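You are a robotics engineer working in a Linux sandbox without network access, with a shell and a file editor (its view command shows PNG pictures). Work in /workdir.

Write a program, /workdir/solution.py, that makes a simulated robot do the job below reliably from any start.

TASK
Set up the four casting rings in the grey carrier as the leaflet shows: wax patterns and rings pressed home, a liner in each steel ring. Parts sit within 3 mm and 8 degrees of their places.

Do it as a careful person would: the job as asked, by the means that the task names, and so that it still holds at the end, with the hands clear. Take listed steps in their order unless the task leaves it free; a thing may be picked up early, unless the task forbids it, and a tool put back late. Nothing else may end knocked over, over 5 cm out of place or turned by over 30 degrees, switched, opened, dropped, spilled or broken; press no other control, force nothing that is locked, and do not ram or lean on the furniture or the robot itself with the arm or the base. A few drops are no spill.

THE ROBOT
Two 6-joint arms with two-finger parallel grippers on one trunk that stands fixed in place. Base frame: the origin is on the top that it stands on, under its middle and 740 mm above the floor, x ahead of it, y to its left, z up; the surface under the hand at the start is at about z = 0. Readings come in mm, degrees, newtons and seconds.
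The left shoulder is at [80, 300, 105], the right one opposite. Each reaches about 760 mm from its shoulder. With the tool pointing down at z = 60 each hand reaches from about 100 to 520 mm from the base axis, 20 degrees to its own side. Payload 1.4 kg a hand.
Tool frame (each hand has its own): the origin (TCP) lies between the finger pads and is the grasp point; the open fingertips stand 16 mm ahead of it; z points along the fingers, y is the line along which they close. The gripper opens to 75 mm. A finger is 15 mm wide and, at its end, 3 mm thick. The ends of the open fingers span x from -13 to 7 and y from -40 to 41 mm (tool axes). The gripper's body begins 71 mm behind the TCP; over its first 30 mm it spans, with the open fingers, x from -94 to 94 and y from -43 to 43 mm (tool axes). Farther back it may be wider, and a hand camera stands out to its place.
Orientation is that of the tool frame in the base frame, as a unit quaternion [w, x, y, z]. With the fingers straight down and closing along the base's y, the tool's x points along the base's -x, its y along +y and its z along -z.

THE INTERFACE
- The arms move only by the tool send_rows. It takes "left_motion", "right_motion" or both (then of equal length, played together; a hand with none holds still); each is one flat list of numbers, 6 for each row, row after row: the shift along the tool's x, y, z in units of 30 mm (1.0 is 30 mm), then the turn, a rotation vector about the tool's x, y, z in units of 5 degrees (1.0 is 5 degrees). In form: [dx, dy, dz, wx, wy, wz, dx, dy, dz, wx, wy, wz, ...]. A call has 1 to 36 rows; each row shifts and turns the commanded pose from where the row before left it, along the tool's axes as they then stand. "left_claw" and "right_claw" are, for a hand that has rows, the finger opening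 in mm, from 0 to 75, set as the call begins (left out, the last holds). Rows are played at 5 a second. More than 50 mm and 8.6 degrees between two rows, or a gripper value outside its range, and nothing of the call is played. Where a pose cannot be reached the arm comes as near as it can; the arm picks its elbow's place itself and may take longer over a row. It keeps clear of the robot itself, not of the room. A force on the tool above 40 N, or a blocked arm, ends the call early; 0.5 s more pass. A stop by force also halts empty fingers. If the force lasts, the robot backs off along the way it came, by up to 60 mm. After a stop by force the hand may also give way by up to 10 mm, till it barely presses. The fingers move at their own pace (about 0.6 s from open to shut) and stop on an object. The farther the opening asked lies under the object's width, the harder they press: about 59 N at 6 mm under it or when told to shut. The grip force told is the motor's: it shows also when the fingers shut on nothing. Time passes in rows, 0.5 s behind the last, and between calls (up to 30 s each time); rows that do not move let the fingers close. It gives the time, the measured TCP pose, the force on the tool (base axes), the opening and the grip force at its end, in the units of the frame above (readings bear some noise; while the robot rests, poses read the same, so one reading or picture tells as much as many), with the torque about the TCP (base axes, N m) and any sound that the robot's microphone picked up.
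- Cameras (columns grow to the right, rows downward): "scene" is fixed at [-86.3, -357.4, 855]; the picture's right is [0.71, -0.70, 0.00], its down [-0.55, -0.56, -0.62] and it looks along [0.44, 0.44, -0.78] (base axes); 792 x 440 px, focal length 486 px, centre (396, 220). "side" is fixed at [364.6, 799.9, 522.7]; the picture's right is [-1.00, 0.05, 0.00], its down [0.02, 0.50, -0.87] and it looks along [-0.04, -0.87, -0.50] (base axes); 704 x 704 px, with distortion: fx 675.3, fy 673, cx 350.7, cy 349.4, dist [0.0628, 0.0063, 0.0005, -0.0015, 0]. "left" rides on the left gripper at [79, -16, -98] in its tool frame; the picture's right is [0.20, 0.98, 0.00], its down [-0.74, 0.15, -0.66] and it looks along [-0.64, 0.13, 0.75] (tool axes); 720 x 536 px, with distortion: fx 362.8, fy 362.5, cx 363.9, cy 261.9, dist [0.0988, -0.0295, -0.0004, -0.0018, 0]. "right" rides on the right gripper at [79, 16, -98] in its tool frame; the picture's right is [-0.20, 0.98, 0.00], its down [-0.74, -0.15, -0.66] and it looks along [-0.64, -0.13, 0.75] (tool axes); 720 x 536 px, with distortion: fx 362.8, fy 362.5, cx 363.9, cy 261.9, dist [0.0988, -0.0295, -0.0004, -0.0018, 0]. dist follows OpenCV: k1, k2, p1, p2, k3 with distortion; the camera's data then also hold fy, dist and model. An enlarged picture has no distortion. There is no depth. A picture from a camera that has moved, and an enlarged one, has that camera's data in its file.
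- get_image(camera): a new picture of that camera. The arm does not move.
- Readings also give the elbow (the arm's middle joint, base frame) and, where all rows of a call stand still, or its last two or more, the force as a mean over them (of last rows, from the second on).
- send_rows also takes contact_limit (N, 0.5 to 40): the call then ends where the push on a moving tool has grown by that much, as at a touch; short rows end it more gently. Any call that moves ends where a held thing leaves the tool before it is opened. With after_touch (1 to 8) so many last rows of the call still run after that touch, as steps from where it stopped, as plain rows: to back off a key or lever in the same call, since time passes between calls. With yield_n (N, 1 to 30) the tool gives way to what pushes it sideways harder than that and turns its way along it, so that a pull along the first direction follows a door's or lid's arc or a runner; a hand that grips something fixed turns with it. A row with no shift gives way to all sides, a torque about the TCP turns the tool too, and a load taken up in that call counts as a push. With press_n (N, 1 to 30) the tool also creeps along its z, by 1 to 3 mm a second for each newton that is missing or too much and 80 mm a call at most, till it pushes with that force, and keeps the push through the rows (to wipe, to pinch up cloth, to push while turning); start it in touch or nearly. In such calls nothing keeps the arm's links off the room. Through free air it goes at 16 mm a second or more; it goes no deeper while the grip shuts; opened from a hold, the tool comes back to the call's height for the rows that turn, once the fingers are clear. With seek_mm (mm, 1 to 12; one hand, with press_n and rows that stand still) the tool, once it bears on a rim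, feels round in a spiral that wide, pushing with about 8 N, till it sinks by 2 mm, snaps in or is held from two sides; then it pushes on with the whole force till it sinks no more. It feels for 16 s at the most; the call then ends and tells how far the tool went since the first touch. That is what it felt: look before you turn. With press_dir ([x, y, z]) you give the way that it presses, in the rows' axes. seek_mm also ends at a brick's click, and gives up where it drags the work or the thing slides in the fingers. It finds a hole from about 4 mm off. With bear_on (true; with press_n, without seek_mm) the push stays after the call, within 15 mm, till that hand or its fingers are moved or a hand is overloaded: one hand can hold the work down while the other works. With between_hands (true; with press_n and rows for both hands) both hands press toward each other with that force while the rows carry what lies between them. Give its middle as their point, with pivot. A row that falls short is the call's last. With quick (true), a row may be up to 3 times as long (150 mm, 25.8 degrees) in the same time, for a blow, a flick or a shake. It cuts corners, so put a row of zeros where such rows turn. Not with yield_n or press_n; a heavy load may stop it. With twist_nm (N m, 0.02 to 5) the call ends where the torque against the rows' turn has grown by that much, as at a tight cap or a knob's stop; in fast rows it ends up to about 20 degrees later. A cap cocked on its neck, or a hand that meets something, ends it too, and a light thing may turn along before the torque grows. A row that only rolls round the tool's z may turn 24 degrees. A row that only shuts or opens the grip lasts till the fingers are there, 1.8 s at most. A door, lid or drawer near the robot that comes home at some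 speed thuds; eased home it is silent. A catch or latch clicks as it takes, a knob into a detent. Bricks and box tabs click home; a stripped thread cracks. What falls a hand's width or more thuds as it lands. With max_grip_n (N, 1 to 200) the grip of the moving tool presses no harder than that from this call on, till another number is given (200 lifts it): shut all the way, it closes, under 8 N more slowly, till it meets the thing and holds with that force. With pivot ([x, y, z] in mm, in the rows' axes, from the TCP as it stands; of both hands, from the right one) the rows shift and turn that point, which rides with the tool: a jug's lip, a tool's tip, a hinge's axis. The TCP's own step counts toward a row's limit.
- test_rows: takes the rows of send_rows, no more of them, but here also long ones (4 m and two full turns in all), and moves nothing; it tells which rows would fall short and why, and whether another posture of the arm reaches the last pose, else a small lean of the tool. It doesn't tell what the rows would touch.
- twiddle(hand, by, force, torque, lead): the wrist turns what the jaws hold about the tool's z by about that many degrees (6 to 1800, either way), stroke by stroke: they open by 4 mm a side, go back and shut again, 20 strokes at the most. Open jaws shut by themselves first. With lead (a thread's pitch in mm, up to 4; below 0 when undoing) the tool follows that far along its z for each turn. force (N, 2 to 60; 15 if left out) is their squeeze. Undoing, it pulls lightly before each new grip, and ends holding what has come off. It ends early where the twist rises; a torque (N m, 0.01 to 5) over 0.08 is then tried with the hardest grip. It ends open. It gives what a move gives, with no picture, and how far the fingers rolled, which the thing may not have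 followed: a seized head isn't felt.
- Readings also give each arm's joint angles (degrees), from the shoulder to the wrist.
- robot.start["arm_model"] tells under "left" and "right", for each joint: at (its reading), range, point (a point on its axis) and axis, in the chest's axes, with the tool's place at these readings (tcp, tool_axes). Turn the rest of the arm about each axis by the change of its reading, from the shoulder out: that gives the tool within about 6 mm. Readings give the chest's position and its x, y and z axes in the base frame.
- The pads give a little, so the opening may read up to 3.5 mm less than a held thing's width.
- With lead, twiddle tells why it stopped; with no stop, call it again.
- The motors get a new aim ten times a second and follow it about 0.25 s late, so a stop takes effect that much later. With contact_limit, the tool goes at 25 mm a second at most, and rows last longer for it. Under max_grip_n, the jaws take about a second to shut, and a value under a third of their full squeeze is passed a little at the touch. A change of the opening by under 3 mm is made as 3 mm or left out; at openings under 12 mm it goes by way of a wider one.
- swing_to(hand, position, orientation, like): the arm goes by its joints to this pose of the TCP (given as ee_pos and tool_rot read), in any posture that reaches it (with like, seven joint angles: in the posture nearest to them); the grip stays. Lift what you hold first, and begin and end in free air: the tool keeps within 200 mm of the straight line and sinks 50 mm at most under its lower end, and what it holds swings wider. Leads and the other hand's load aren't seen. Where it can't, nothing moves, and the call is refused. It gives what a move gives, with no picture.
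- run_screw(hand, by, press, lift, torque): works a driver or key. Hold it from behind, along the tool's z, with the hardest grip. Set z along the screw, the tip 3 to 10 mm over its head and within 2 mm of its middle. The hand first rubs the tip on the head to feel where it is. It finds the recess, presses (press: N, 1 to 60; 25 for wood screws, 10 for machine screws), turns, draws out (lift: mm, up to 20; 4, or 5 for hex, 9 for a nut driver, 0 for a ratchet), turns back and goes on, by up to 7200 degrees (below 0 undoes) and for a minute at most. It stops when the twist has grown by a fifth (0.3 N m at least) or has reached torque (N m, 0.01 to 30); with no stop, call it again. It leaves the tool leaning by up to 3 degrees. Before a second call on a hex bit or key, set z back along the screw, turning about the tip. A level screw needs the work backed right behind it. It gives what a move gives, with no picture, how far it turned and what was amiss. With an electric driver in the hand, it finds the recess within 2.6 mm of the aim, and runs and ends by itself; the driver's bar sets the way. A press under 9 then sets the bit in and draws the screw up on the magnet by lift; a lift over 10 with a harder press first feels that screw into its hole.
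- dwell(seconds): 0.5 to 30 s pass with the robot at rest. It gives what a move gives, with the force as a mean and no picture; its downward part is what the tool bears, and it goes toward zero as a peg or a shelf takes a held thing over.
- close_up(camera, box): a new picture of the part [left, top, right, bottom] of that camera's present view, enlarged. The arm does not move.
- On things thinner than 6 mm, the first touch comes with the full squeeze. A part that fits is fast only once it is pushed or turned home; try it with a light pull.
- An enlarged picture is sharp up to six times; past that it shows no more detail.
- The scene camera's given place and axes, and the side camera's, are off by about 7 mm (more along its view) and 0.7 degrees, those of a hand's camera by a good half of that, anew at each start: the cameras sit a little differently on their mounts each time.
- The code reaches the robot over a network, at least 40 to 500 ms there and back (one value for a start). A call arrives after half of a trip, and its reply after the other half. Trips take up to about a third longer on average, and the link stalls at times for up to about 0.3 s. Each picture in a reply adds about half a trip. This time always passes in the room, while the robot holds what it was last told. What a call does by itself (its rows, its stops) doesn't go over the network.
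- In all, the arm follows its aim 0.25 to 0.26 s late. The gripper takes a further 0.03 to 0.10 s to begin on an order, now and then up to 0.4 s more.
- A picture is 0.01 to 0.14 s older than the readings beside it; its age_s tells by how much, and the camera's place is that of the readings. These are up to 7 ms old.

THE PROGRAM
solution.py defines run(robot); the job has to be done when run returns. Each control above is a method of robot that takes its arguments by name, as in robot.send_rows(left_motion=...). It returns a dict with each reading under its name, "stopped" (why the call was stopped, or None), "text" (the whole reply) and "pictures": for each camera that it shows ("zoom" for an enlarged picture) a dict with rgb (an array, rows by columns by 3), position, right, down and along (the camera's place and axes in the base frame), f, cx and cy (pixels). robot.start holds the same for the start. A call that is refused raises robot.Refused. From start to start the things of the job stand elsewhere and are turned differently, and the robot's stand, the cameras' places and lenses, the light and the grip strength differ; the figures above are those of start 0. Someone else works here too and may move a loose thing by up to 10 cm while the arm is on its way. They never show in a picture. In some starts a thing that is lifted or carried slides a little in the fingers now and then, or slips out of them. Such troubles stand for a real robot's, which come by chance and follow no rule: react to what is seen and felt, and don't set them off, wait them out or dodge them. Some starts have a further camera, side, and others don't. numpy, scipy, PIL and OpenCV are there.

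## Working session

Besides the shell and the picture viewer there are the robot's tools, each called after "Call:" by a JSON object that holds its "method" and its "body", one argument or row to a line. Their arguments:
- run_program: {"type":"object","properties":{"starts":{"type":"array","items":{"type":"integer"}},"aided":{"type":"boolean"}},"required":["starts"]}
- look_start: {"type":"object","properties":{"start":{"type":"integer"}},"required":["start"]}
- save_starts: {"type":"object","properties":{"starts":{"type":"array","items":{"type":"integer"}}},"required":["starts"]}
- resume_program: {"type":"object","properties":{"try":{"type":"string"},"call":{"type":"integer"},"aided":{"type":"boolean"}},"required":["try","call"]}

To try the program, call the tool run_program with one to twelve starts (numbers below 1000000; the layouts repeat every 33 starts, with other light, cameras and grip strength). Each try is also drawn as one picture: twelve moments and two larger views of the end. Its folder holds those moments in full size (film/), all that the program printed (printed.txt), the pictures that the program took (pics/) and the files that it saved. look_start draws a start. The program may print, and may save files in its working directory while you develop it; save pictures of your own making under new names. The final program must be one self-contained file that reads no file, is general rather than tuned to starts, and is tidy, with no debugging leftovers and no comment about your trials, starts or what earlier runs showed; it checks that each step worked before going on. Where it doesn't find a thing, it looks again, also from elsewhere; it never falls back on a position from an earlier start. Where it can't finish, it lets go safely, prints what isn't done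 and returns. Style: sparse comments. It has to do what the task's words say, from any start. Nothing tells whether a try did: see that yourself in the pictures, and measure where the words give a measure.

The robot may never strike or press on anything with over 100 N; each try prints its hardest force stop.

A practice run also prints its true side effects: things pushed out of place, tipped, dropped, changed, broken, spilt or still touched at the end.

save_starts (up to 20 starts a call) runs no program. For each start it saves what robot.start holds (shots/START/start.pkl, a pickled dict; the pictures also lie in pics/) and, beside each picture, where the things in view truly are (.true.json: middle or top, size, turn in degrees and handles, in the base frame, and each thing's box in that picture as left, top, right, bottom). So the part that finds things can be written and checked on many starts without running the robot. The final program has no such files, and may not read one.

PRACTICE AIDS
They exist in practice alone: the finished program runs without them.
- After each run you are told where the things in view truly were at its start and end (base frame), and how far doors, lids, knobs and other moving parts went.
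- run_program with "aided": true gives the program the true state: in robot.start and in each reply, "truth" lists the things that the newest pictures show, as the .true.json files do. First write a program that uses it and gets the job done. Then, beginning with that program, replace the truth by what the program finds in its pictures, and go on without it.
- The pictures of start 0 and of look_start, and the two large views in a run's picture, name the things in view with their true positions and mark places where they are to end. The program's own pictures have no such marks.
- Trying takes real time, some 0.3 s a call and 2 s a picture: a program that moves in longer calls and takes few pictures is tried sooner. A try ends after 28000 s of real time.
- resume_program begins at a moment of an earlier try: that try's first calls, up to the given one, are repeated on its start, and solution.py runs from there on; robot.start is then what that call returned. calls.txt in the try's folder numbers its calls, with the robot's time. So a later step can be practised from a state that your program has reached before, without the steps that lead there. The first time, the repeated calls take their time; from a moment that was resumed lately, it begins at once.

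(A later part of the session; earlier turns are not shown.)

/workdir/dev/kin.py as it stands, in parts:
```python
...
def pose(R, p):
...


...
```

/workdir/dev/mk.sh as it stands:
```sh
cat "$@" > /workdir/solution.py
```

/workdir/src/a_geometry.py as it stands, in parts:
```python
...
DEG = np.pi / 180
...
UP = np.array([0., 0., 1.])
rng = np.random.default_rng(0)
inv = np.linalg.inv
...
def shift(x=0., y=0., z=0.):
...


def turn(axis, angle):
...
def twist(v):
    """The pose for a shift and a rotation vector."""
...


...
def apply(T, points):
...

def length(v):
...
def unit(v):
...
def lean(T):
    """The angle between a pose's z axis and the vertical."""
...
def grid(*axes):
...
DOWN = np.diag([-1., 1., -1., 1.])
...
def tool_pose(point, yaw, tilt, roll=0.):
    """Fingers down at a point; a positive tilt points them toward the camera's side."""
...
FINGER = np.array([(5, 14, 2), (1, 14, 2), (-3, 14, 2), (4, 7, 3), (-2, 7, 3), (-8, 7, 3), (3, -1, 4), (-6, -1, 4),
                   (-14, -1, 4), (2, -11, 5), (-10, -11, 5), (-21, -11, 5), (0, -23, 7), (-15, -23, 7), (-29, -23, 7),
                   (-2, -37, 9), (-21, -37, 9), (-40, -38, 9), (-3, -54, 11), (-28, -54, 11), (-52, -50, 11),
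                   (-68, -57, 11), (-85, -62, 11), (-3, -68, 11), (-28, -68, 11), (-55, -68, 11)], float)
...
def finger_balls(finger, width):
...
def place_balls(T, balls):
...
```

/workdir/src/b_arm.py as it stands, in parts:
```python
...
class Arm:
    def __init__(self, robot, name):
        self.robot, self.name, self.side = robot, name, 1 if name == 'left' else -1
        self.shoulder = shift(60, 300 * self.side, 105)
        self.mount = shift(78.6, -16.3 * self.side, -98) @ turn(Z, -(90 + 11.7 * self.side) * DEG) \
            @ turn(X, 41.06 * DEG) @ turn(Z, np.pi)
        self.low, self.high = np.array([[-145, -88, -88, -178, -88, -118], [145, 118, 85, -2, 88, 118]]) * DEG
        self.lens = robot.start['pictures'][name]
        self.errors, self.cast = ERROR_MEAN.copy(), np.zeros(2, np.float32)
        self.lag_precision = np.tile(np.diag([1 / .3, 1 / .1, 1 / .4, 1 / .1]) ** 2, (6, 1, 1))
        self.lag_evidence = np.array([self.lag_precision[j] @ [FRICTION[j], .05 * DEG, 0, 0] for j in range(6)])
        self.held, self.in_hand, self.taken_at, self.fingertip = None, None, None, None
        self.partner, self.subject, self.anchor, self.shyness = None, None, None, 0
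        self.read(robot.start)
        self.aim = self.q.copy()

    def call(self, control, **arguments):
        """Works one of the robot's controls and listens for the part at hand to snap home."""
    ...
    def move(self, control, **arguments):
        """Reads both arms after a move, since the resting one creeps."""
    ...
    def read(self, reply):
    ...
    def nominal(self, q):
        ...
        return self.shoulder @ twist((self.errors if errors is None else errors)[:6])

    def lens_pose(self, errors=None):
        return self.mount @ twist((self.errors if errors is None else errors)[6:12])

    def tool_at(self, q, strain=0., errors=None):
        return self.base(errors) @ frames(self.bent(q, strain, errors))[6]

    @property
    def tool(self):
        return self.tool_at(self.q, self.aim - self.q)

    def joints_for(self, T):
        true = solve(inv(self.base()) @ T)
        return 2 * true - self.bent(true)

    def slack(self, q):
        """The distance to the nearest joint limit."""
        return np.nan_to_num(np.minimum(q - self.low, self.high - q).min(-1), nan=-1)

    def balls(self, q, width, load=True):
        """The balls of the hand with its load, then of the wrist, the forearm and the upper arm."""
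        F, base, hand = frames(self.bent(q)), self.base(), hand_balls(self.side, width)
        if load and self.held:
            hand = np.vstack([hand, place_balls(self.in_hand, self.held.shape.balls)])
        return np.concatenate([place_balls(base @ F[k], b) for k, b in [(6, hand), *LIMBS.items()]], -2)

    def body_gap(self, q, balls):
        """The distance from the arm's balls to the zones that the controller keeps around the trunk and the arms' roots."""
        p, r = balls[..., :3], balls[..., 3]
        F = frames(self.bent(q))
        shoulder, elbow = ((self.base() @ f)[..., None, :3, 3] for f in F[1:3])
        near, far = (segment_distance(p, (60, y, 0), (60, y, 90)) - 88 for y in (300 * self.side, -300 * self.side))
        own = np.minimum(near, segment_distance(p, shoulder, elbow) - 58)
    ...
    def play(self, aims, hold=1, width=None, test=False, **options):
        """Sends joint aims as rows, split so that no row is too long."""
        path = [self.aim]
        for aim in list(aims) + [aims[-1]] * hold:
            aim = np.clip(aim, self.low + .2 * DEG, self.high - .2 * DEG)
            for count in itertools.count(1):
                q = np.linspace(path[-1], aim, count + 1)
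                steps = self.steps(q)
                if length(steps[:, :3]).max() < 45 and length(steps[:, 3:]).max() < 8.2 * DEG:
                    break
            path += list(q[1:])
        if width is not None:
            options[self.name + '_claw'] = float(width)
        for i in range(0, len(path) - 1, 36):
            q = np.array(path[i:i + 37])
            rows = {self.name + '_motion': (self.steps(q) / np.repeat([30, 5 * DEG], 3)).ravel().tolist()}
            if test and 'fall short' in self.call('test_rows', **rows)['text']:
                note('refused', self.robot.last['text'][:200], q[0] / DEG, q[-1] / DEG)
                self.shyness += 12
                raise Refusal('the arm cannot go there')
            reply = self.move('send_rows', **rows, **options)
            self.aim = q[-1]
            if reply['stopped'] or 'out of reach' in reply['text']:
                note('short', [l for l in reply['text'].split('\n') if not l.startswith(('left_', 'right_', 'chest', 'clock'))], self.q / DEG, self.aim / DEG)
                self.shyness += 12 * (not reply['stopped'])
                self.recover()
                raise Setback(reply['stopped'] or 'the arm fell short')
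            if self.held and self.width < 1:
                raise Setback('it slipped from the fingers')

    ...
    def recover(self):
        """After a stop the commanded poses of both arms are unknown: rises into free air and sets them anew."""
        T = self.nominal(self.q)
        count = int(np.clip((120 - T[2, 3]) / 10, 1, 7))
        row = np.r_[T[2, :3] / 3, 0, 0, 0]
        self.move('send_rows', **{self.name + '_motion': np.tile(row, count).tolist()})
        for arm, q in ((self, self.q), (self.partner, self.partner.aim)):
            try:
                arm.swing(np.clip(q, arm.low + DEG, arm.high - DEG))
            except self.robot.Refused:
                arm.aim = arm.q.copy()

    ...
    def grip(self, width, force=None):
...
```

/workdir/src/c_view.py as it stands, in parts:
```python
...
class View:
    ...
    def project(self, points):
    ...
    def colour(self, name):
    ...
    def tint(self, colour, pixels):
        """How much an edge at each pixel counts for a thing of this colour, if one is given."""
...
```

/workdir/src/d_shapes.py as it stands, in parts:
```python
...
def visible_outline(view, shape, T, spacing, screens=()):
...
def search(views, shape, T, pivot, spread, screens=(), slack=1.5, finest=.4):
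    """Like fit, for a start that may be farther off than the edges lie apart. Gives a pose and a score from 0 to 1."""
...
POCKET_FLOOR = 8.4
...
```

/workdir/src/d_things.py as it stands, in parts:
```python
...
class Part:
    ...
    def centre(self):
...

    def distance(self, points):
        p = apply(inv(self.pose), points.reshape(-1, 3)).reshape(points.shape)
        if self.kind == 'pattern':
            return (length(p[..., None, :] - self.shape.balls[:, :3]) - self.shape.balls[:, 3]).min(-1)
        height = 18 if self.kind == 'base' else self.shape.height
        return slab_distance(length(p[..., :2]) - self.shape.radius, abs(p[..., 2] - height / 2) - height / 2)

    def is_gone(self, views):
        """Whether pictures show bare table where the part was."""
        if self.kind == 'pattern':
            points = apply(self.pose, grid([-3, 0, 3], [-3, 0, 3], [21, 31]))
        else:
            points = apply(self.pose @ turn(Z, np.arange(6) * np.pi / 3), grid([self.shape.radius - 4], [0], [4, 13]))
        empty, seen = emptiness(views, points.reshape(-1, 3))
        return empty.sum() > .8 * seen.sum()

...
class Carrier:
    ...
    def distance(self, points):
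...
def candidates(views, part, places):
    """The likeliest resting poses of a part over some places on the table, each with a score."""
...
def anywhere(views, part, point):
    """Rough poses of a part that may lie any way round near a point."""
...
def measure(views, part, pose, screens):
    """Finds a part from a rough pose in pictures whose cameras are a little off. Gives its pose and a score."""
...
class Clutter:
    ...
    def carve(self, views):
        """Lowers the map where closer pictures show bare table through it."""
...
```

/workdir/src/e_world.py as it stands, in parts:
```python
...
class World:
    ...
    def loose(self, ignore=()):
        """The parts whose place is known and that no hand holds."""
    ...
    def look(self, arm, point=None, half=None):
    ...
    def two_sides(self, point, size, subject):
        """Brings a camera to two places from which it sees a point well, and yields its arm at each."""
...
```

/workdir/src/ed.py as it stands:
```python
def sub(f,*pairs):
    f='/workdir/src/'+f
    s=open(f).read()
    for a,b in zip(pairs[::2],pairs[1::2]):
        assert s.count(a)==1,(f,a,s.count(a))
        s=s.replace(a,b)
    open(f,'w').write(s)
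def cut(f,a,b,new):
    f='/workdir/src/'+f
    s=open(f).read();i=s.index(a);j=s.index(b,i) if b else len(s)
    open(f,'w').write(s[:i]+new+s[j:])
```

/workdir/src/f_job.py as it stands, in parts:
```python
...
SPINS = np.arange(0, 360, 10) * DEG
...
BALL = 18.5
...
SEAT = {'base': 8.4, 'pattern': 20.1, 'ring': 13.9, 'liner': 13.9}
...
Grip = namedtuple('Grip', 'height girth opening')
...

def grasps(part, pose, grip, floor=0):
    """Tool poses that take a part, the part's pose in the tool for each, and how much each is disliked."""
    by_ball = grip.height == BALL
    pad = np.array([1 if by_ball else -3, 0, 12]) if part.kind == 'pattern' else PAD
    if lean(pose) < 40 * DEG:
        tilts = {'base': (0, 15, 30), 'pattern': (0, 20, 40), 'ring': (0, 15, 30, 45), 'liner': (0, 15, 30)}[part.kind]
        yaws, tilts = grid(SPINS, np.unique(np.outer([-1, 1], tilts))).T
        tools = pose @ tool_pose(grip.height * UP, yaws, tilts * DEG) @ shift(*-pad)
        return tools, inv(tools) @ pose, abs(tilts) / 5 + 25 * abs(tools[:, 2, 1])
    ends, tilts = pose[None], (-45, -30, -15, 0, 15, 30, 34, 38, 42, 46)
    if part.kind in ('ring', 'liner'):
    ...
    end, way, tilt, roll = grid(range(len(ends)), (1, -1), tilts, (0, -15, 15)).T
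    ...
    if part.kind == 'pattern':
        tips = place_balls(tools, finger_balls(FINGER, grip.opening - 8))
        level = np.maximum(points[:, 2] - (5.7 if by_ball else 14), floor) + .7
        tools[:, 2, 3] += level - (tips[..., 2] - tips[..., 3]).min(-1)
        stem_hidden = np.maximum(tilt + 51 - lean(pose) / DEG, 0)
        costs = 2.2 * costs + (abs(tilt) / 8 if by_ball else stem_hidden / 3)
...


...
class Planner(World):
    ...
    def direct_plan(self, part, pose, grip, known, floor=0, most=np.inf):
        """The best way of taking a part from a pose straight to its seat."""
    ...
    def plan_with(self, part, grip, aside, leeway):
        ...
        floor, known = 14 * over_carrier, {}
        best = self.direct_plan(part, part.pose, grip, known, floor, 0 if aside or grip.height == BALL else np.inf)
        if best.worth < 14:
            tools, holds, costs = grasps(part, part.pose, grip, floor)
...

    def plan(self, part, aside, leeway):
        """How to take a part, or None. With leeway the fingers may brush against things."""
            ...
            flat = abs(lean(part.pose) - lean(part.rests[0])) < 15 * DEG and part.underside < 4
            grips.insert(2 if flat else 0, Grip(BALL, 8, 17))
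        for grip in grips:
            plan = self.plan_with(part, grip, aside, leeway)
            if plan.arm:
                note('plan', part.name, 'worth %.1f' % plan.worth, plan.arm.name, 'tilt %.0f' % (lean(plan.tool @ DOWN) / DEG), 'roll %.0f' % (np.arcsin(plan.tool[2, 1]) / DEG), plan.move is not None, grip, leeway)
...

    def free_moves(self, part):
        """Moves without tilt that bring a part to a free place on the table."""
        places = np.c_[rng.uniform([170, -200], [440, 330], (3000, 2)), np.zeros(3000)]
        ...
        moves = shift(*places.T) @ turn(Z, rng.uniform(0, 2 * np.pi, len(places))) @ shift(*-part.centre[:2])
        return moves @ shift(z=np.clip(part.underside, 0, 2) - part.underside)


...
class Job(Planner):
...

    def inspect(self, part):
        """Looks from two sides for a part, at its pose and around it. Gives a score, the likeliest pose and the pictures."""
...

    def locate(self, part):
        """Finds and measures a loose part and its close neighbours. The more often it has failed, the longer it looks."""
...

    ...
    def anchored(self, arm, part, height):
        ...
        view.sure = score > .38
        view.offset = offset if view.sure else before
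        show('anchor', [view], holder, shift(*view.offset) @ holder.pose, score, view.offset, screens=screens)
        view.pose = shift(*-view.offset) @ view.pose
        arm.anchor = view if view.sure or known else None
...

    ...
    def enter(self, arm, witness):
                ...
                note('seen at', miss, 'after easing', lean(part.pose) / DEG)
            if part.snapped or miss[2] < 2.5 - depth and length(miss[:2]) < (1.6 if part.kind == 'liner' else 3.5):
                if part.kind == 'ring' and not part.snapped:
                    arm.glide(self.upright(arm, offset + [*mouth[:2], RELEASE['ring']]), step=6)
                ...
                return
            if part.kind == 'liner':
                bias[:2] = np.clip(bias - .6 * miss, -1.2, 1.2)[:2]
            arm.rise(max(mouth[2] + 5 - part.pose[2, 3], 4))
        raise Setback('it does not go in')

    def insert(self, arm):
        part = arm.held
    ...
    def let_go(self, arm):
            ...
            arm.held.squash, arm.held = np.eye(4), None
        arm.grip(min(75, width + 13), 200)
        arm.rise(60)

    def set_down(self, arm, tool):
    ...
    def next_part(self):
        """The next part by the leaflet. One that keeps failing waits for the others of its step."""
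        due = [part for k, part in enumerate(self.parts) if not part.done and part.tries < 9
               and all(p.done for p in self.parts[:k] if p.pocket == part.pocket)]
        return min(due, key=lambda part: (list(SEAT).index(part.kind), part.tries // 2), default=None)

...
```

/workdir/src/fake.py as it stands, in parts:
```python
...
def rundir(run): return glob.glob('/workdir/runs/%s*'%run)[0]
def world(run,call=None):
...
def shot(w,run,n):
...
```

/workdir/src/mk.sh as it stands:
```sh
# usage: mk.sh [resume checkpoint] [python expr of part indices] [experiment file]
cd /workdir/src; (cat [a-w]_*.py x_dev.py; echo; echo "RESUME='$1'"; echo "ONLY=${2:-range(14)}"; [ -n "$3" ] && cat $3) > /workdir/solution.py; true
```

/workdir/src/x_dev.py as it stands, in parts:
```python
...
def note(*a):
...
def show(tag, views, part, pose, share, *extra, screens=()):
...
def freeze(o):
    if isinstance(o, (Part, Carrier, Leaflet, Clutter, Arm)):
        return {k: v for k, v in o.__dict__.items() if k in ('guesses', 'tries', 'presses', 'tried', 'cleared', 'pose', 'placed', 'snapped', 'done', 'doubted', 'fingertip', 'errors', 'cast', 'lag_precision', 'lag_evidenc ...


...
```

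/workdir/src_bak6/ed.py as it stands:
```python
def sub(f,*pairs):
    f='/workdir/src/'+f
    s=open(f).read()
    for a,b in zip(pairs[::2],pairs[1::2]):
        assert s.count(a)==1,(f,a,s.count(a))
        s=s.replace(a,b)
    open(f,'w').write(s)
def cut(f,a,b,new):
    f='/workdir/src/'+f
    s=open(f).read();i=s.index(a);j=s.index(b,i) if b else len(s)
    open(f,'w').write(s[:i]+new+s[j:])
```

```bash
cd /workdir; cat > t21.py <<'E'
exec(open('/workdir/src/fake.py').read())
import re,os
cv2.setNumThreads(1)
for run in sys.argv[1:]:
    w=world(run);out=[]
    for l in open(rundir(run)+'/log.txt'):
        m=re.match(r'\[\d+\] #(\d+) (inspect|around) share (\S+)',l)
        if m and float(m[3])>.4:
            V,p,T,S=shot(w,run,int(m[1]))
            if p.colour=='grey' or p.kind=='pattern':continue
            t=np.mean(np.concatenate([v.tint(p.colour,v.project(apply(T,visible_outline(v,p.shape,T,2.)[0]))) for v in V]))
            out.append('%s%s#%s %.2f/%.2f'%(p.colour[0],p.kind[0],m[1],float(m[3]),t))
    print(run,' | '.join(out))
E
python3 t21.py 035_start109 035_start101 035_start106 035_start108 035_start88 034_start67 034_start68 034_start76 034_start91 034_start70
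```

```text
035_start109 rb#1 0.93/0.98 | gb#23 0.91/1.00 | yb#49 0.90/1.00 | bb#75 0.91/1.00 | gb#147 0.49/0.88 | gb#148 0.46/0.84 | gb#150 0.45/0.87 | gb#152 0.45/0.63 | gb#153 0.88/1.00 | gb#154 0.88/1.00 | gb#155 0.42/0.64 | gb#156 0.42/0.64 | bb#172 0.41/0.60 | bb#173 0.45/0.60 | bb#174 0.43/0.60 | bb#182 0.42/0.58 | bb#188 0.41/0.63 | bb#191 0.49/0.63 | bb#195 0.43/0.50 | bb#208 0.51/0.53 | bb#210 0.42/0.59 | bb#213 0.41/0.73 | bb#219 0.41/0.53 | bb#220 0.42/0.63 | bb#226 0.43/0.50 | bb#228 0.44/0.77 | bb#231 0.56/0.50 | bb#233 0.46/0.59 | bb#234 0.43/0.59 | bb#244 0.49/0.61 | bb#248 0.59/0.50 | bb#250 0.51/0.50 | bb#253 0.42/0.52 | bb#255 0.42/0.60 | bb#266 0.49/0.61 | bb#270 0.56/0.50 | bb#272 0.52/0.50 | bb#273 0.42/0.62 | bb#275 0.42/0.57 | bb#278 0.53/0.59 | bb#280 0.47/0.59 | bb#291 0.46/0.62 | bb#293 0.42/0.52 | bb#294 0.48/0.54 | bb#295 0.51/0.52 | bb#315 0.41/0.61 | bb#327 0.53/0.51 | bb#330 0.46/0.59 | rb#355 0.45/0.60 | rb#356 0.45/0.60 | rb#360 0.92/0.99 | yb#447 0.42/0.60 | yb#449 0.57/0.91 | yb#452 0.45/0.73 | yb#456 0.70/1.00 | yb#459 0.94/0.99
035_start101 rb#1 0.89/0.98 | gb#16 0.92/1.00 | yb#35 0.92/1.00 | bb#50 0.91/0.98 | gr#188 0.88/1.00 | gr#191 0.88/1.00 | yr#209 0.93/1.00
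035_start106 rb#1 0.92/0.98 | gb#23 0.92/0.99 | yb#39 0.91/1.00 | bb#61 0.91/1.00 | gr#188 0.89/1.00 | gr#191 0.84/1.00 | yr#209 0.95/1.00 | yr#211 0.89/1.00
035_start108 rb#1 0.93/0.99 | gb#15 0.91/0.97 | yb#31 0.91/1.00 | bb#48 0.94/0.99 | gr#208 0.87/1.00 | yr#226 0.86/0.98 | yr#228 0.91/1.00 | yr#248 0.78/1.00
035_start88 rb#6 0.91/0.98 | rb#9 0.93/1.00 | gb#12 0.91/0.99 | yb#30 0.93/1.00 | bb#45 0.93/0.99 | rb#60 0.90/0.99 | gr#189 0.81/0.99 | yr#207 0.91/0.99
034_start67 rb#1 0.90/0.98 | gb#15 0.92/0.98 | yb#35 0.93/1.00 | bb#63 0.90/1.00 | gr#200 0.85/1.00 | gr#203 0.89/0.99 | yr#221 0.85/1.00
034_start68 rb#1 0.93/0.98 | gb#15 0.89/1.00 | yb#26 0.90/0.99 | bb#51 0.91/1.00 | gr#326 0.88/1.00 | yr#347 0.92/1.00
034_start76 rb#1 0.90/0.99 | gb#14 0.75/0.88 | yb#33 0.84/1.00 | bb#45 0.91/1.00
034_start91 rb#1 0.93/0.96 | gb#28 0.91/1.00 | yb#49 0.91/1.00 | bb#76 0.93/1.00 | gr#279 0.90/0.98 | yr#294 0.94/1.00
034_start70 rb#1 0.94/0.99 | rb#17 0.92/0.98 | gb#32 0.91/0.99 | yb#48 0.89/1.00 | bb#62 0.91/0.99 | gr#217 0.84/0.99 | gr#220 0.87/0.97 | yr#238 0.92/1.00 | yr#241 0.94/1.00
```

```bash
cd /workdir; cat > t22.py <<'E'
import re,glob,collections
D=collections.defaultdict(list)
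for f in sorted(glob.glob('/workdir/runs/03[345]*/log.txt')):
    part=None;best=0
    for l in open(f):
        m=re.search(r'===== (.*) t=',l)
        if m:part=m[1];best=0
        m=re.match(r'\[\d+\] #(\d+) (inspect|around) share (\S+)',l)
        if m:best=max(best,float(m[3]))
        m=re.search(r'\] plan (.*) worth',l)
        if m:D[' '.join(m[1].split()[1:])].append(best);best=0
for k,v in D.items():print(k,len(v),' '.join('%d'%(x*100) for x in sorted(v)[:60]))
E
python3 t22.py
```

```text
sprue base 75 51 53 56 59 63 64 65 66 67 67 70 71 75 76 80 84 85 87 88 89 89 89 89 89 89 90 90 90 90 90 90 90 90 90 91 91 91 91 91 91 91 91 91 91 91 91 91 91 91 91 91 91 91 92 92 92 92 92 92 92
wax pattern 144 46 47 50 51 52 53 53 53 54 54 55 55 55 55 56 56 56 56 56 56 57 57 59 60 61 61 61 62 62 63 63 63 63 63 64 64 64 64 64 64 65 65 65 65 65 65 65 65 66 66 66 66 67 67 67 67 67 68 68 68
silicone ring 41 64 71 73 73 74 74 75 77 78 81 83 84 84 84 85 85 86 86 86 87 87 88 88 88 88 89 89 89 89 90 91 91 92 92 92 93 93 93 94 94 95
steel ring 44 45 47 56 60 61 63 67 68 68 69 69 70 70 70 71 73 73 73 73 74 75 76 76 76 76 77 78 78 79 79 79 80 80 80 80 81 81 81 81 81 82 82 85 86
ring liner 33 64 67 73 76 76 77 81 83 84 86 87 87 88 88 88 88 88 88 88 89 89 89 90 91 91 91 91 91 92 92 92 92 93
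```

```bash
cd /workdir; cat > e1.py <<'E'
import sys;sys.path.insert(0,'/workdir/src')
from ed import *
# --- lowest point at any pose
cut('d_things.py','''    @property
    def underside(self):''','''    def distance(self, points):
        p = apply(inv(self.pose), points.reshape(-1, 3)).reshape(points.shape)
        if self.kind == 'pattern':''','''    @property
    def underside(self):
        return self.lowest(self.pose)

    @property
    def overturned(self):
        """Whether the part has to be tipped before a hand can set it in."""
        return lean(self.pose) > {'base': 40, 'pattern': 100}.get(self.kind, 180) * DEG

    def lowest(self, pose):
        """The height of the lowest point at each pose."""
        if self.kind == 'pattern':
            return (apply(pose, self.shape.balls[:, :3])[..., 2] - self.shape.balls[:, 3]).min(-1)
        _, outer, bottom, top = self.shape.solids.T
        rise, sine = pose[..., 2, 2:3], np.sin(lean(pose))[..., None]
        return pose[..., 2, 3] + (np.minimum(rise * bottom, rise * top) - outer * sine).min(-1)

''')
sub('d_things.py','''    def is_gone(self, views):''','''    def shows_colour(self, views):
        """Whether the part's outline runs along its own colour. Steel mirrors any colour."""
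        tints = [view.tint(self.colour, view.project(apply(self.pose, visible_outline(view, self.shape, self.pose, 2.)[0])))
                 for view in views]
        return self.colour == 'grey' or np.concatenate([[1.], *tints]).mean() > .8

    def is_gone(self, views):''')
# --- grasps
sub('f_job.py','''def grasps(part, pose, grip, floor=0):''','''def fingertip_height(tools, opening):
    tips = place_balls(tools, finger_balls(FINGER, opening))
    return (tips[..., 2] - tips[..., 3]).min(-1)


def grasps(part, pose, grip, floor=0):''',
'''        tools = pose @ tool_pose(grip.height * UP, yaws, tilts * DEG) @ shift(*-pad)
        return tools, inv(tools) @ pose, abs(tilts) / 5 + 25 * abs(tools[:, 2, 1])
''','''        tools = tool_pose(grip.height * UP, yaws, tilts * DEG) @ shift(*-pad)
        # Fingertips that reach lower than this would jam between a base and its pocket.
        tools = pose @ shift(z=np.maximum(8.5 - fingertip_height(tools, grip.girth), 0)) @ tools
        return tools, inv(tools) @ pose, abs(tilts) / 5 + 25 * abs(tools[:, 2, 1])
    if lean(pose) > 150 * DEG:
        yaws, tilts = grid(SPINS, (-45, -30, 30, 45)).T
        tools = tool_pose(apply(pose, grip.height * UP), yaws, tilts * DEG) @ shift(*-pad)
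        return tools, inv(tools) @ pose, abs(tilts) / 8
''',
'''        tips = place_balls(tools, finger_balls(FINGER, grip.opening - 8))
        level = np.maximum(points[:, 2] - (5.7 if by_ball else 14), floor) + .7
        tools[:, 2, 3] += level - (tips[..., 2] - tips[..., 3]).min(-1)
''','''        level = np.maximum(points[:, 2] - (5.7 if by_ball else 14), floor) + .7
        tools[:, 2, 3] += level - fingertip_height(tools, grip.opening - 8)
''',
'''        best = self.direct_plan(part, part.pose, grip, known, floor, 0 if aside or grip.height == BALL else np.inf)
''','''        direct = not (aside or part.overturned or grip.height == BALL)
        best = self.direct_plan(part, part.pose, grip, known, floor, np.inf if direct else 0)
''',
'''            grips.insert(2 if flat else 0, Grip(BALL, 8, 17))
''','''            grips.insert(2 if flat else 0, Grip(BALL, 8, 17))
        if part.kind == 'base' and part.overturned:
            grips = [grip._replace(height=9) for grip in grips]
''',
'''        """Moves without tilt that bring a part to a free place on the table."""''',
'''        """Moves that bring a part to a free place on the table. An overturned part is tipped back on the way."""''',
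'''        return moves @ shift(z=np.clip(part.underside, 0, 2) - part.underside)
''','''        if part.overturned:
            top = part.pose[:3, 2] + rng.normal(size=(len(moves), 3)) * (lean(part.pose) > 150 * DEG)
            excess = lean(part.pose) - lean(part.rests[0])
            angles = np.minimum(excess, rng.uniform(70, 90, (len(moves), 1)) * DEG)
            tips = twist(np.c_[0 * top, unit(np.cross(top, UP)) * angles])
            moves = moves @ shift(*part.centre) @ tips @ shift(*-part.centre)
        return shift(z=np.clip(part.underside, 0, 2) - part.lowest(moves @ part.pose)) @ moves
''')
# --- inspect
cut('f_job.py','''    def inspect(self, part):''','''    def locate(self, part):''','''    def is_possible(self, views, part, rivals):
        """Whether a part can lie at its pose: in its own colour, and inside neither the table, the carrier nor a rival."""
        floor = POCKET_FLOOR if self.carrier.distance(part.centre[None] * [1, 1, 0])[0] < -15 else 0
        return part.underside > floor - 5 and part.shows_colour(views) \\
            and all(rival.distance(part.centre[None])[0] > -2 for rival in rivals)

    def inspect(self, part):
        """Looks from two sides for a part, at its pose and around it. Gives a score, the likeliest pose and the pictures."""
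        point, others = part.centre, self.loose([part])
        views = [self.look(arm, point, 60 if part.kind == 'pattern' else 80) for arm in self.two_sides(point, 22, [part])]
        self.clutter.carve(views)
        part.pose, score = measure(views, part, part.pose, others + [self.carrier])
        show('inspect', views, part, part.pose, score, part.centre, lean(part.pose) / DEG, part.underside)
        rivals = [p for p in others if p.placed and p.kind == part.kind]
        found = [(score * self.is_possible(views, part, rivals), part.pose, views)]
        if found[0][0] < (.7 if part.kind == 'base' else .55):
            resting = candidates(views, part, point * [1, 1, 0] + grid(*[np.arange(-60, 61, 3.)] * 2, [0]))
            starts = [(.04, T) for _, T in sorted(resting, key=lambda pair: -pair[0])[:2]]
            starts += [(.04 if part.kind == 'pattern' else .1, T) for T in anywhere(views, part, point)]
            if part.kind == 'base':
                starts += [(.1, T @ shift(z=17) @ turn(X, np.pi)) for _, T in starts]
            for doubt, part.pose in starts:
                for _ in range(2):
                    part.pose, score = measure(views, part, part.pose, others + [self.carrier])
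                show('around', views, part, part.pose, score, doubt, part.centre, lean(part.pose) / DEG, part.underside)
                if self.is_possible(views, part, rivals + [p for p in others if not p.placed]):
                    found.append((score - doubt, part.pose, views))
        return max(found, key=lambda entry: entry[0])

''')
sub('f_job.py','''        view.offset = offset if view.sure else before
''','''        view.offset = offset if view.sure else before
        self.in_doubt |= length(view.offset) > 11
''',
'''            if part.snapped or miss[2] < 2.5 - depth and length(miss[:2]) < (1.6 if part.kind == 'liner' else 3.5):
''','''            if part.kind == 'liner':
                inside = miss[2] < -2 and length(miss[:2]) < 1.6 and lean(part.pose) < 6 * DEG
            else:
                inside = miss[2] < (-1 if part.kind == 'base' else 2.5 - depth) and length(miss[:2]) < 3.5
            if inside or part.snapped:
''',
'''        arm.grip(min(75, width + 13), 200)
        arm.rise(60)
''','''        width = min(75, width + 13)
        arm.grip(width, 200)
        if arm.width < width - 7:
            note('jammed', arm.width, width)
            arm.grip(arm.width)
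            arm.rise(5)
            arm.grip(width)
        arm.rise(60)
''',
'''        """The next part by the leaflet. One that keeps failing waits for the others of its step."""
''','''        """The next part by the leaflet. One that keeps failing waits for the others of its step, unless it is in their way."""
        def rank(part):
            in_the_way = part.tries and part.pose is not None and not part.placed and self.carrier.distance(part.centre[None])[0] < 20
            return list(SEAT).index(part.kind), -1 if in_the_way else part.tries // 2

''',
'''        return min(due, key=lambda part: (list(SEAT).index(part.kind), part.tries // 2), default=None)''','''        return min(due, key=rank, default=None)''')
sub('b_arm.py','''        T = self.nominal(self.q)
        count = int(np.clip((120''','''        if not self.held and self.width > self.opening + 2:
            self.opening = min(75., self.width + 10)
            self.move('send_rows', **{self.name + '_motion': [0.] * 12, self.name + '_claw': self.opening})
        T = self.nominal(self.q)
        count = int(np.clip((120''',
'''            options[self.name + '_claw'] = float(width)''','''            self.opening = options[self.name + '_claw'] = float(width)''',
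'''        self.aim = self.q.copy()

    def call''','''        self.aim, self.opening = self.q.copy(), self.width

    def call''')
sub('x_dev.py',"'aim', 'q', 'width',","'aim', 'opening', 'q', 'width',")
E
python3 e1.py; grep -n "width" runs/035_start109/log.txt | head -30; grep -h 'after easing' runs/035*/log.txt | cut -c1-100 | head -50
```

```text
12:[161] width 40.5 43.0
47:[213] width 45.8 49.0
93:[282] width 51.7 54.0
133:[399] width 53.9 59.0
263:[733] width 44.9 49.0
353:[953] width 51.7 59.0
485:[1368] width 51.5 59.0
507:[1408] width 8.8 10.0
513:[1438] width 9.0 10.0
544:[1616] width 40.7 43.0
575:[1680] width 9.2 10.0
616:[1767] width 18.9 19.55
622:[1793] width 19.1 19.55
675:[1902] width 21.1 21.86
704:[2026] width 28.8 29.4
711:[2055] width 51.0 54.0
718:[2084] width 51.0 54.0
[180] seen at [-2.   0.4 -5.6] after easing 3.98
[319] seen at [ 1.7  1.6 -5.9] after easing 1.28
[364] seen at [-0.2 -1.2 -5.5] after easing 5.18
[198] seen at [-0.   0.5 -4.4] after easing 8.61
[292] seen at [ 0.8  0.9 -5.5] after easing 0.27
[338] seen at [ 0.1  0.3 -5.2] after easing 4.53
[214] seen at [-1.1 -1.  -5.5] after easing 1.86
[253] seen at [-1.4  1.3 -6.5] after easing 1.4
[303] seen at [ 1.3 -1.5 -5.6] after easing 4.15
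[191] seen at [-0.2  1.  -4.2] after easing 9.84
[229] seen at [-1.5 -0.8 -2.2] after easing 6.54
[247] seen at [ 2.  -0.  -4.3] after easing 1.99
[316] seen at [ 0.7  0.  -4.5] after easing 6.01
[1630] seen at [-1.  -0.7 -3.9] after easing 6.81
[2125] seen at [-0.2  2.8 -5.6] after easing 5.76
[215] seen at [-0.3  0.1 -4.8] after easing 5.87
[257] seen at [-1.1  1.  -4.3] after easing 4.93
[297] seen at [-1.6 -0.6 -5. ] after easing 4.93
[361] seen at [-1.1 -1.5 -5. ] after easing 4.0
[1841] seen at [-0.3 -0.8 -3.2] after easing 12.62
[287] seen at [-0.5 -0.2 -4.2] after easing 6.91
[325] seen at [-0.8 -1.8 -4.9] after easing 6.59
[362] seen at [ 0.2  0.4 -5.7] after easing 2.57
```

```bash
cd /workdir; ls runs/035_start124/ck*; cat > t23.py <<'E'
exec(open('/workdir/src/fake.py').read())
import time
cv2.setNumThreads(1)
w=world('035_start124',690)
P={p.name:p for p in w.parts}
def test(p,pose):
    p.pose=pose
    for a in w.arms:a.subject=p;a.opening=a.width
    t=time.process_time();pl=w.plan(p,False,0) or w.plan(p,False,4)
    if pl and pl.move is not None:
        T=pl.move@p.pose;print('   lean',round(lean(p.pose)/DEG),'->',round(lean(T)/DEG),apply(T,p.middle),p.lowest(T),'tool tilt',round(lean(pl.move@pl.tool@DOWN)/DEG),'tips',fingertip_height(pl.tool,20),fingertip_height(pl.move@pl.tool,20),'%.1fs'%(time.process_time()-t))
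    else: print('  none or direct',time.process_time()-t)
p=P['blue wax pattern']
for n in (162,191,204):
    V,_,T,S=shot(w,'035_start124',n);test(p,T)
p=P['blue sprue base'];p.placed=p.done=False
for tilt in (90,167,180,50):
  for yaw in (0,2):
    T=shift(360,200)@turn(Z,yaw)@turn(Y,tilt*DEG)@shift(*-p.middle);T=shift(z=-p.lowest(T))@T
    test(p,T)
E
python3 t23.py
```

```text
runs/035_start124/ck1114.pkl
runs/035_start124/ck1166.pkl
runs/035_start124/ck1283.pkl
runs/035_start124/ck1400.pkl
runs/035_start124/ck1509.pkl
runs/035_start124/ck1604.pkl
runs/035_start124/ck1696.pkl
runs/035_start124/ck175.pkl
runs/035_start124/ck1769.pkl
runs/035_start124/ck1859.pkl
runs/035_start124/ck1911.pkl
runs/035_start124/ck221.pkl
runs/035_start124/ck263.pkl
runs/035_start124/ck328.pkl
runs/035_start124/ck367.pkl
runs/035_start124/ck483.pkl
runs/035_start124/ck500.pkl
runs/035_start124/ck521.pkl
runs/035_start124/ck609.pkl
runs/035_start124/ck690.pkl
runs/035_start124/ck708.pkl
runs/035_start124/ck949.pkl
plan blue wax pattern worth -19.0 left tilt 21 roll 14 True Grip(height=18.5, girth=8, opening=17) 0
   lean 115 -> 72 [301.99 567.2    8.54] -1.687538997430238e-14 tool tilt 31 tips 11.340446615371889 1.5156644662906906 4.9s
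plan blue wax pattern worth -10.6 right tilt 30 roll 0 True Grip(height=18.5, girth=8, opening=17) 0
   lean 180 -> 102 [359.11 185.98  15.94] 1.2547970028514133 tool tilt 48 tips 14.261607422065048 8.047945348015443 4.6s
plan blue wax pattern worth -9.9 left tilt 30 roll 0 True Grip(height=18.5, girth=8, opening=17) 0
   lean 180 -> 109 [253.37 132.65  17.18] 2.842170943040401e-14 tool tilt 48 tips 11.974894396432427 1.5540750316683223 4.5s
  none or direct 31.292807898
plan blue sprue base worth 11.0 left tilt 34 roll 0 True Grip(height=9, girth=np.float64(59.0), opening=75) 0
   lean 90 -> 17 [328.16 564.1   19.03] 0.0 tool tilt 39 tips 20.558847619871056 7.268061214355232 8.4s
plan blue sprue base worth -24.4 left tilt 45 roll 0 True Grip(height=9, girth=np.float64(59.0), opening=75) 0
   lean 167 -> 121 [428.37 356.73  28.33] -2.1316282072803006e-14 tool tilt 47 tips 5.35994880956043 15.23856324395674 1.7s
plan blue sprue base worth -21.6 left tilt 45 roll 0 True Grip(height=9, girth=np.float64(59.0), opening=75) 0
   lean 167 -> 89 [362.58 166.56  29.73] 7.105427357601002e-15 tool tilt 34 tips 5.35994880956043 21.58396754095702 1.9s
plan blue sprue base worth -26.7 left tilt 45 roll 0 True Grip(height=9, girth=np.float64(59.0), opening=75) 0
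   lean 180 -> 109 [327.48 567.41  29.88] 0.0 tool tilt 56 tips 3.9289321881345263 15.857377392241094 1.7s
plan blue sprue base worth -4.8 left tilt 45 roll 0 True Grip(height=9, girth=np.float64(59.0), opening=75) 0
   lean 180 -> 100 [288.15 579.11  30.09] 1.4210854715202004e-14 tool tilt 35 tips 3.9289321881345263 22.243165528994737 1.4s
plan blue sprue base worth 3.7 left tilt 0 roll 0 True Grip(height=9, girth=np.float64(59.0), opening=75) 0
   lean 50 -> 0 [325.49 574.    11.  ] 0.0 tool tilt 50 tips 21.383399559188703 -0.04416026402827278 10.5s
plan blue sprue base worth 14.8 left tilt 34 roll 0 True Grip(height=9, girth=np.float64(59.0), opening=75) 0
   lean 50 -> 0 [341.55 572.74  11.  ] 0.0 tool tilt 16 tips 19.442247179059766 1.3667794528591273 3.3s
```

```bash
cd /workdir; cat > e1.py <<'E'
import sys;sys.path.insert(0,'/workdir/src')
from ed import *
sub('f_job.py','''            excess = lean(part.pose) - lean(part.rests[0])
            angles = np.minimum(excess, rng.uniform(70, 90, (len(moves), 1)) * DEG)
''','''            goals = rng.uniform(lean(part.rests[0]), (55 if part.kind == 'base' else 105) * DEG, (len(moves), 1))
            angles = np.minimum(lean(part.pose) - goals, rng.uniform(85, 100, goals.shape) * DEG)
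''')
E
python3 e1.py; python3 t23.py; sh src/mk.sh ""
```

```text
plan blue wax pattern worth 0.7 left tilt 15 roll 0 True Grip(height=18.5, girth=8, opening=17) 0
   lean 115 -> 79 [242.82 577.17  10.61] 1.2434497875801753e-14 tool tilt 50 tips 12.715446615371887 4.315550098793917 6.2s
plan blue wax pattern worth -8.4 right tilt 45 roll 0 True Grip(height=18.5, girth=8, opening=17) 0
   lean 180 -> 84 [386.29 127.66  13.13] 1.254797002851384 tool tilt 53 tips 0.5083768553953654 4.0209463787688104 5.3s
plan blue wax pattern worth -26.7 left tilt 30 roll 0 True Grip(height=18.5, girth=8, opening=17) 0
   lean 180 -> 94 [357.26 119.05  14.17] -1.4210854715202004e-14 tool tilt 61 tips 11.974894396432425 2.20583254741031 5.5s
plan blue sprue base worth 14.9 left tilt 0 roll 0 True Grip(height=9, girth=np.float64(59.0), opening=75) 0
   lean 90 -> 44 [339.46 150.53  28.43] -1.4210854715202004e-14 tool tilt 46 tips 22.5 17.91883027000929 5.9s
plan blue sprue base worth 14.0 left tilt 34 roll 0 True Grip(height=9, girth=np.float64(59.0), opening=75) 0
   lean 90 -> 53 [355.16 142.38  30.26] 0.0 tool tilt 3 tips 20.558847619871056 21.94006569494894 3.2s
plan blue sprue base worth -30.8 left tilt 45 roll 0 True Grip(height=9, girth=np.float64(59.0), opening=np.float64(68.0)) 4
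   lean 167 -> 107 [311.3  133.75  29.97] 2.842170943040401e-14 tool tilt 40 tips 5.35994880956043 18.16138799238891 10.8s
plan blue sprue base worth -5.9 left tilt 45 roll 0 True Grip(height=9, girth=np.float64(59.0), opening=75) 0
   lean 167 -> 82 [333.78 575.6   30.76] 7.105427357601002e-15 tool tilt 42 tips 5.35994880956043 14.791591107198428 2.5s
plan blue sprue base worth -28.1 left tilt 45 roll 0 True Grip(height=9, girth=np.float64(59.0), opening=75) 0
   lean 180 -> 92 [325.17 562.07  29.72] 3.552713678800501e-15 tool tilt 45 tips 3.9289321881345263 8.456003697672244 2.2s
plan blue sprue base worth -30.0 left tilt 45 roll 0 True Grip(height=9, girth=np.float64(59.0), opening=75) 0
   lean 180 -> 88 [332.66 578.76  29.84] -3.552713678800501e-15 tool tilt 47 tips 3.9289321881345263 2.661491318075395 2.0s
plan blue sprue base worth 13.5 left tilt 15 roll 0 True Grip(height=9, girth=np.float64(59.0), opening=75) 0
   lean 50 -> 43 [313.25 139.94  28.18] 0.0 tool tilt 22 tips 20.259675202230767 18.211615144046814 0.8s
plan blue sprue base worth 15.0 left tilt 34 roll 0 True Grip(height=9, girth=np.float64(59.0), opening=75) 0
   lean 50 -> 15 [364.16 167.77  18.39] 0.0 tool tilt 1 tips 19.442247179059766 9.42158529656639 0.6s
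```

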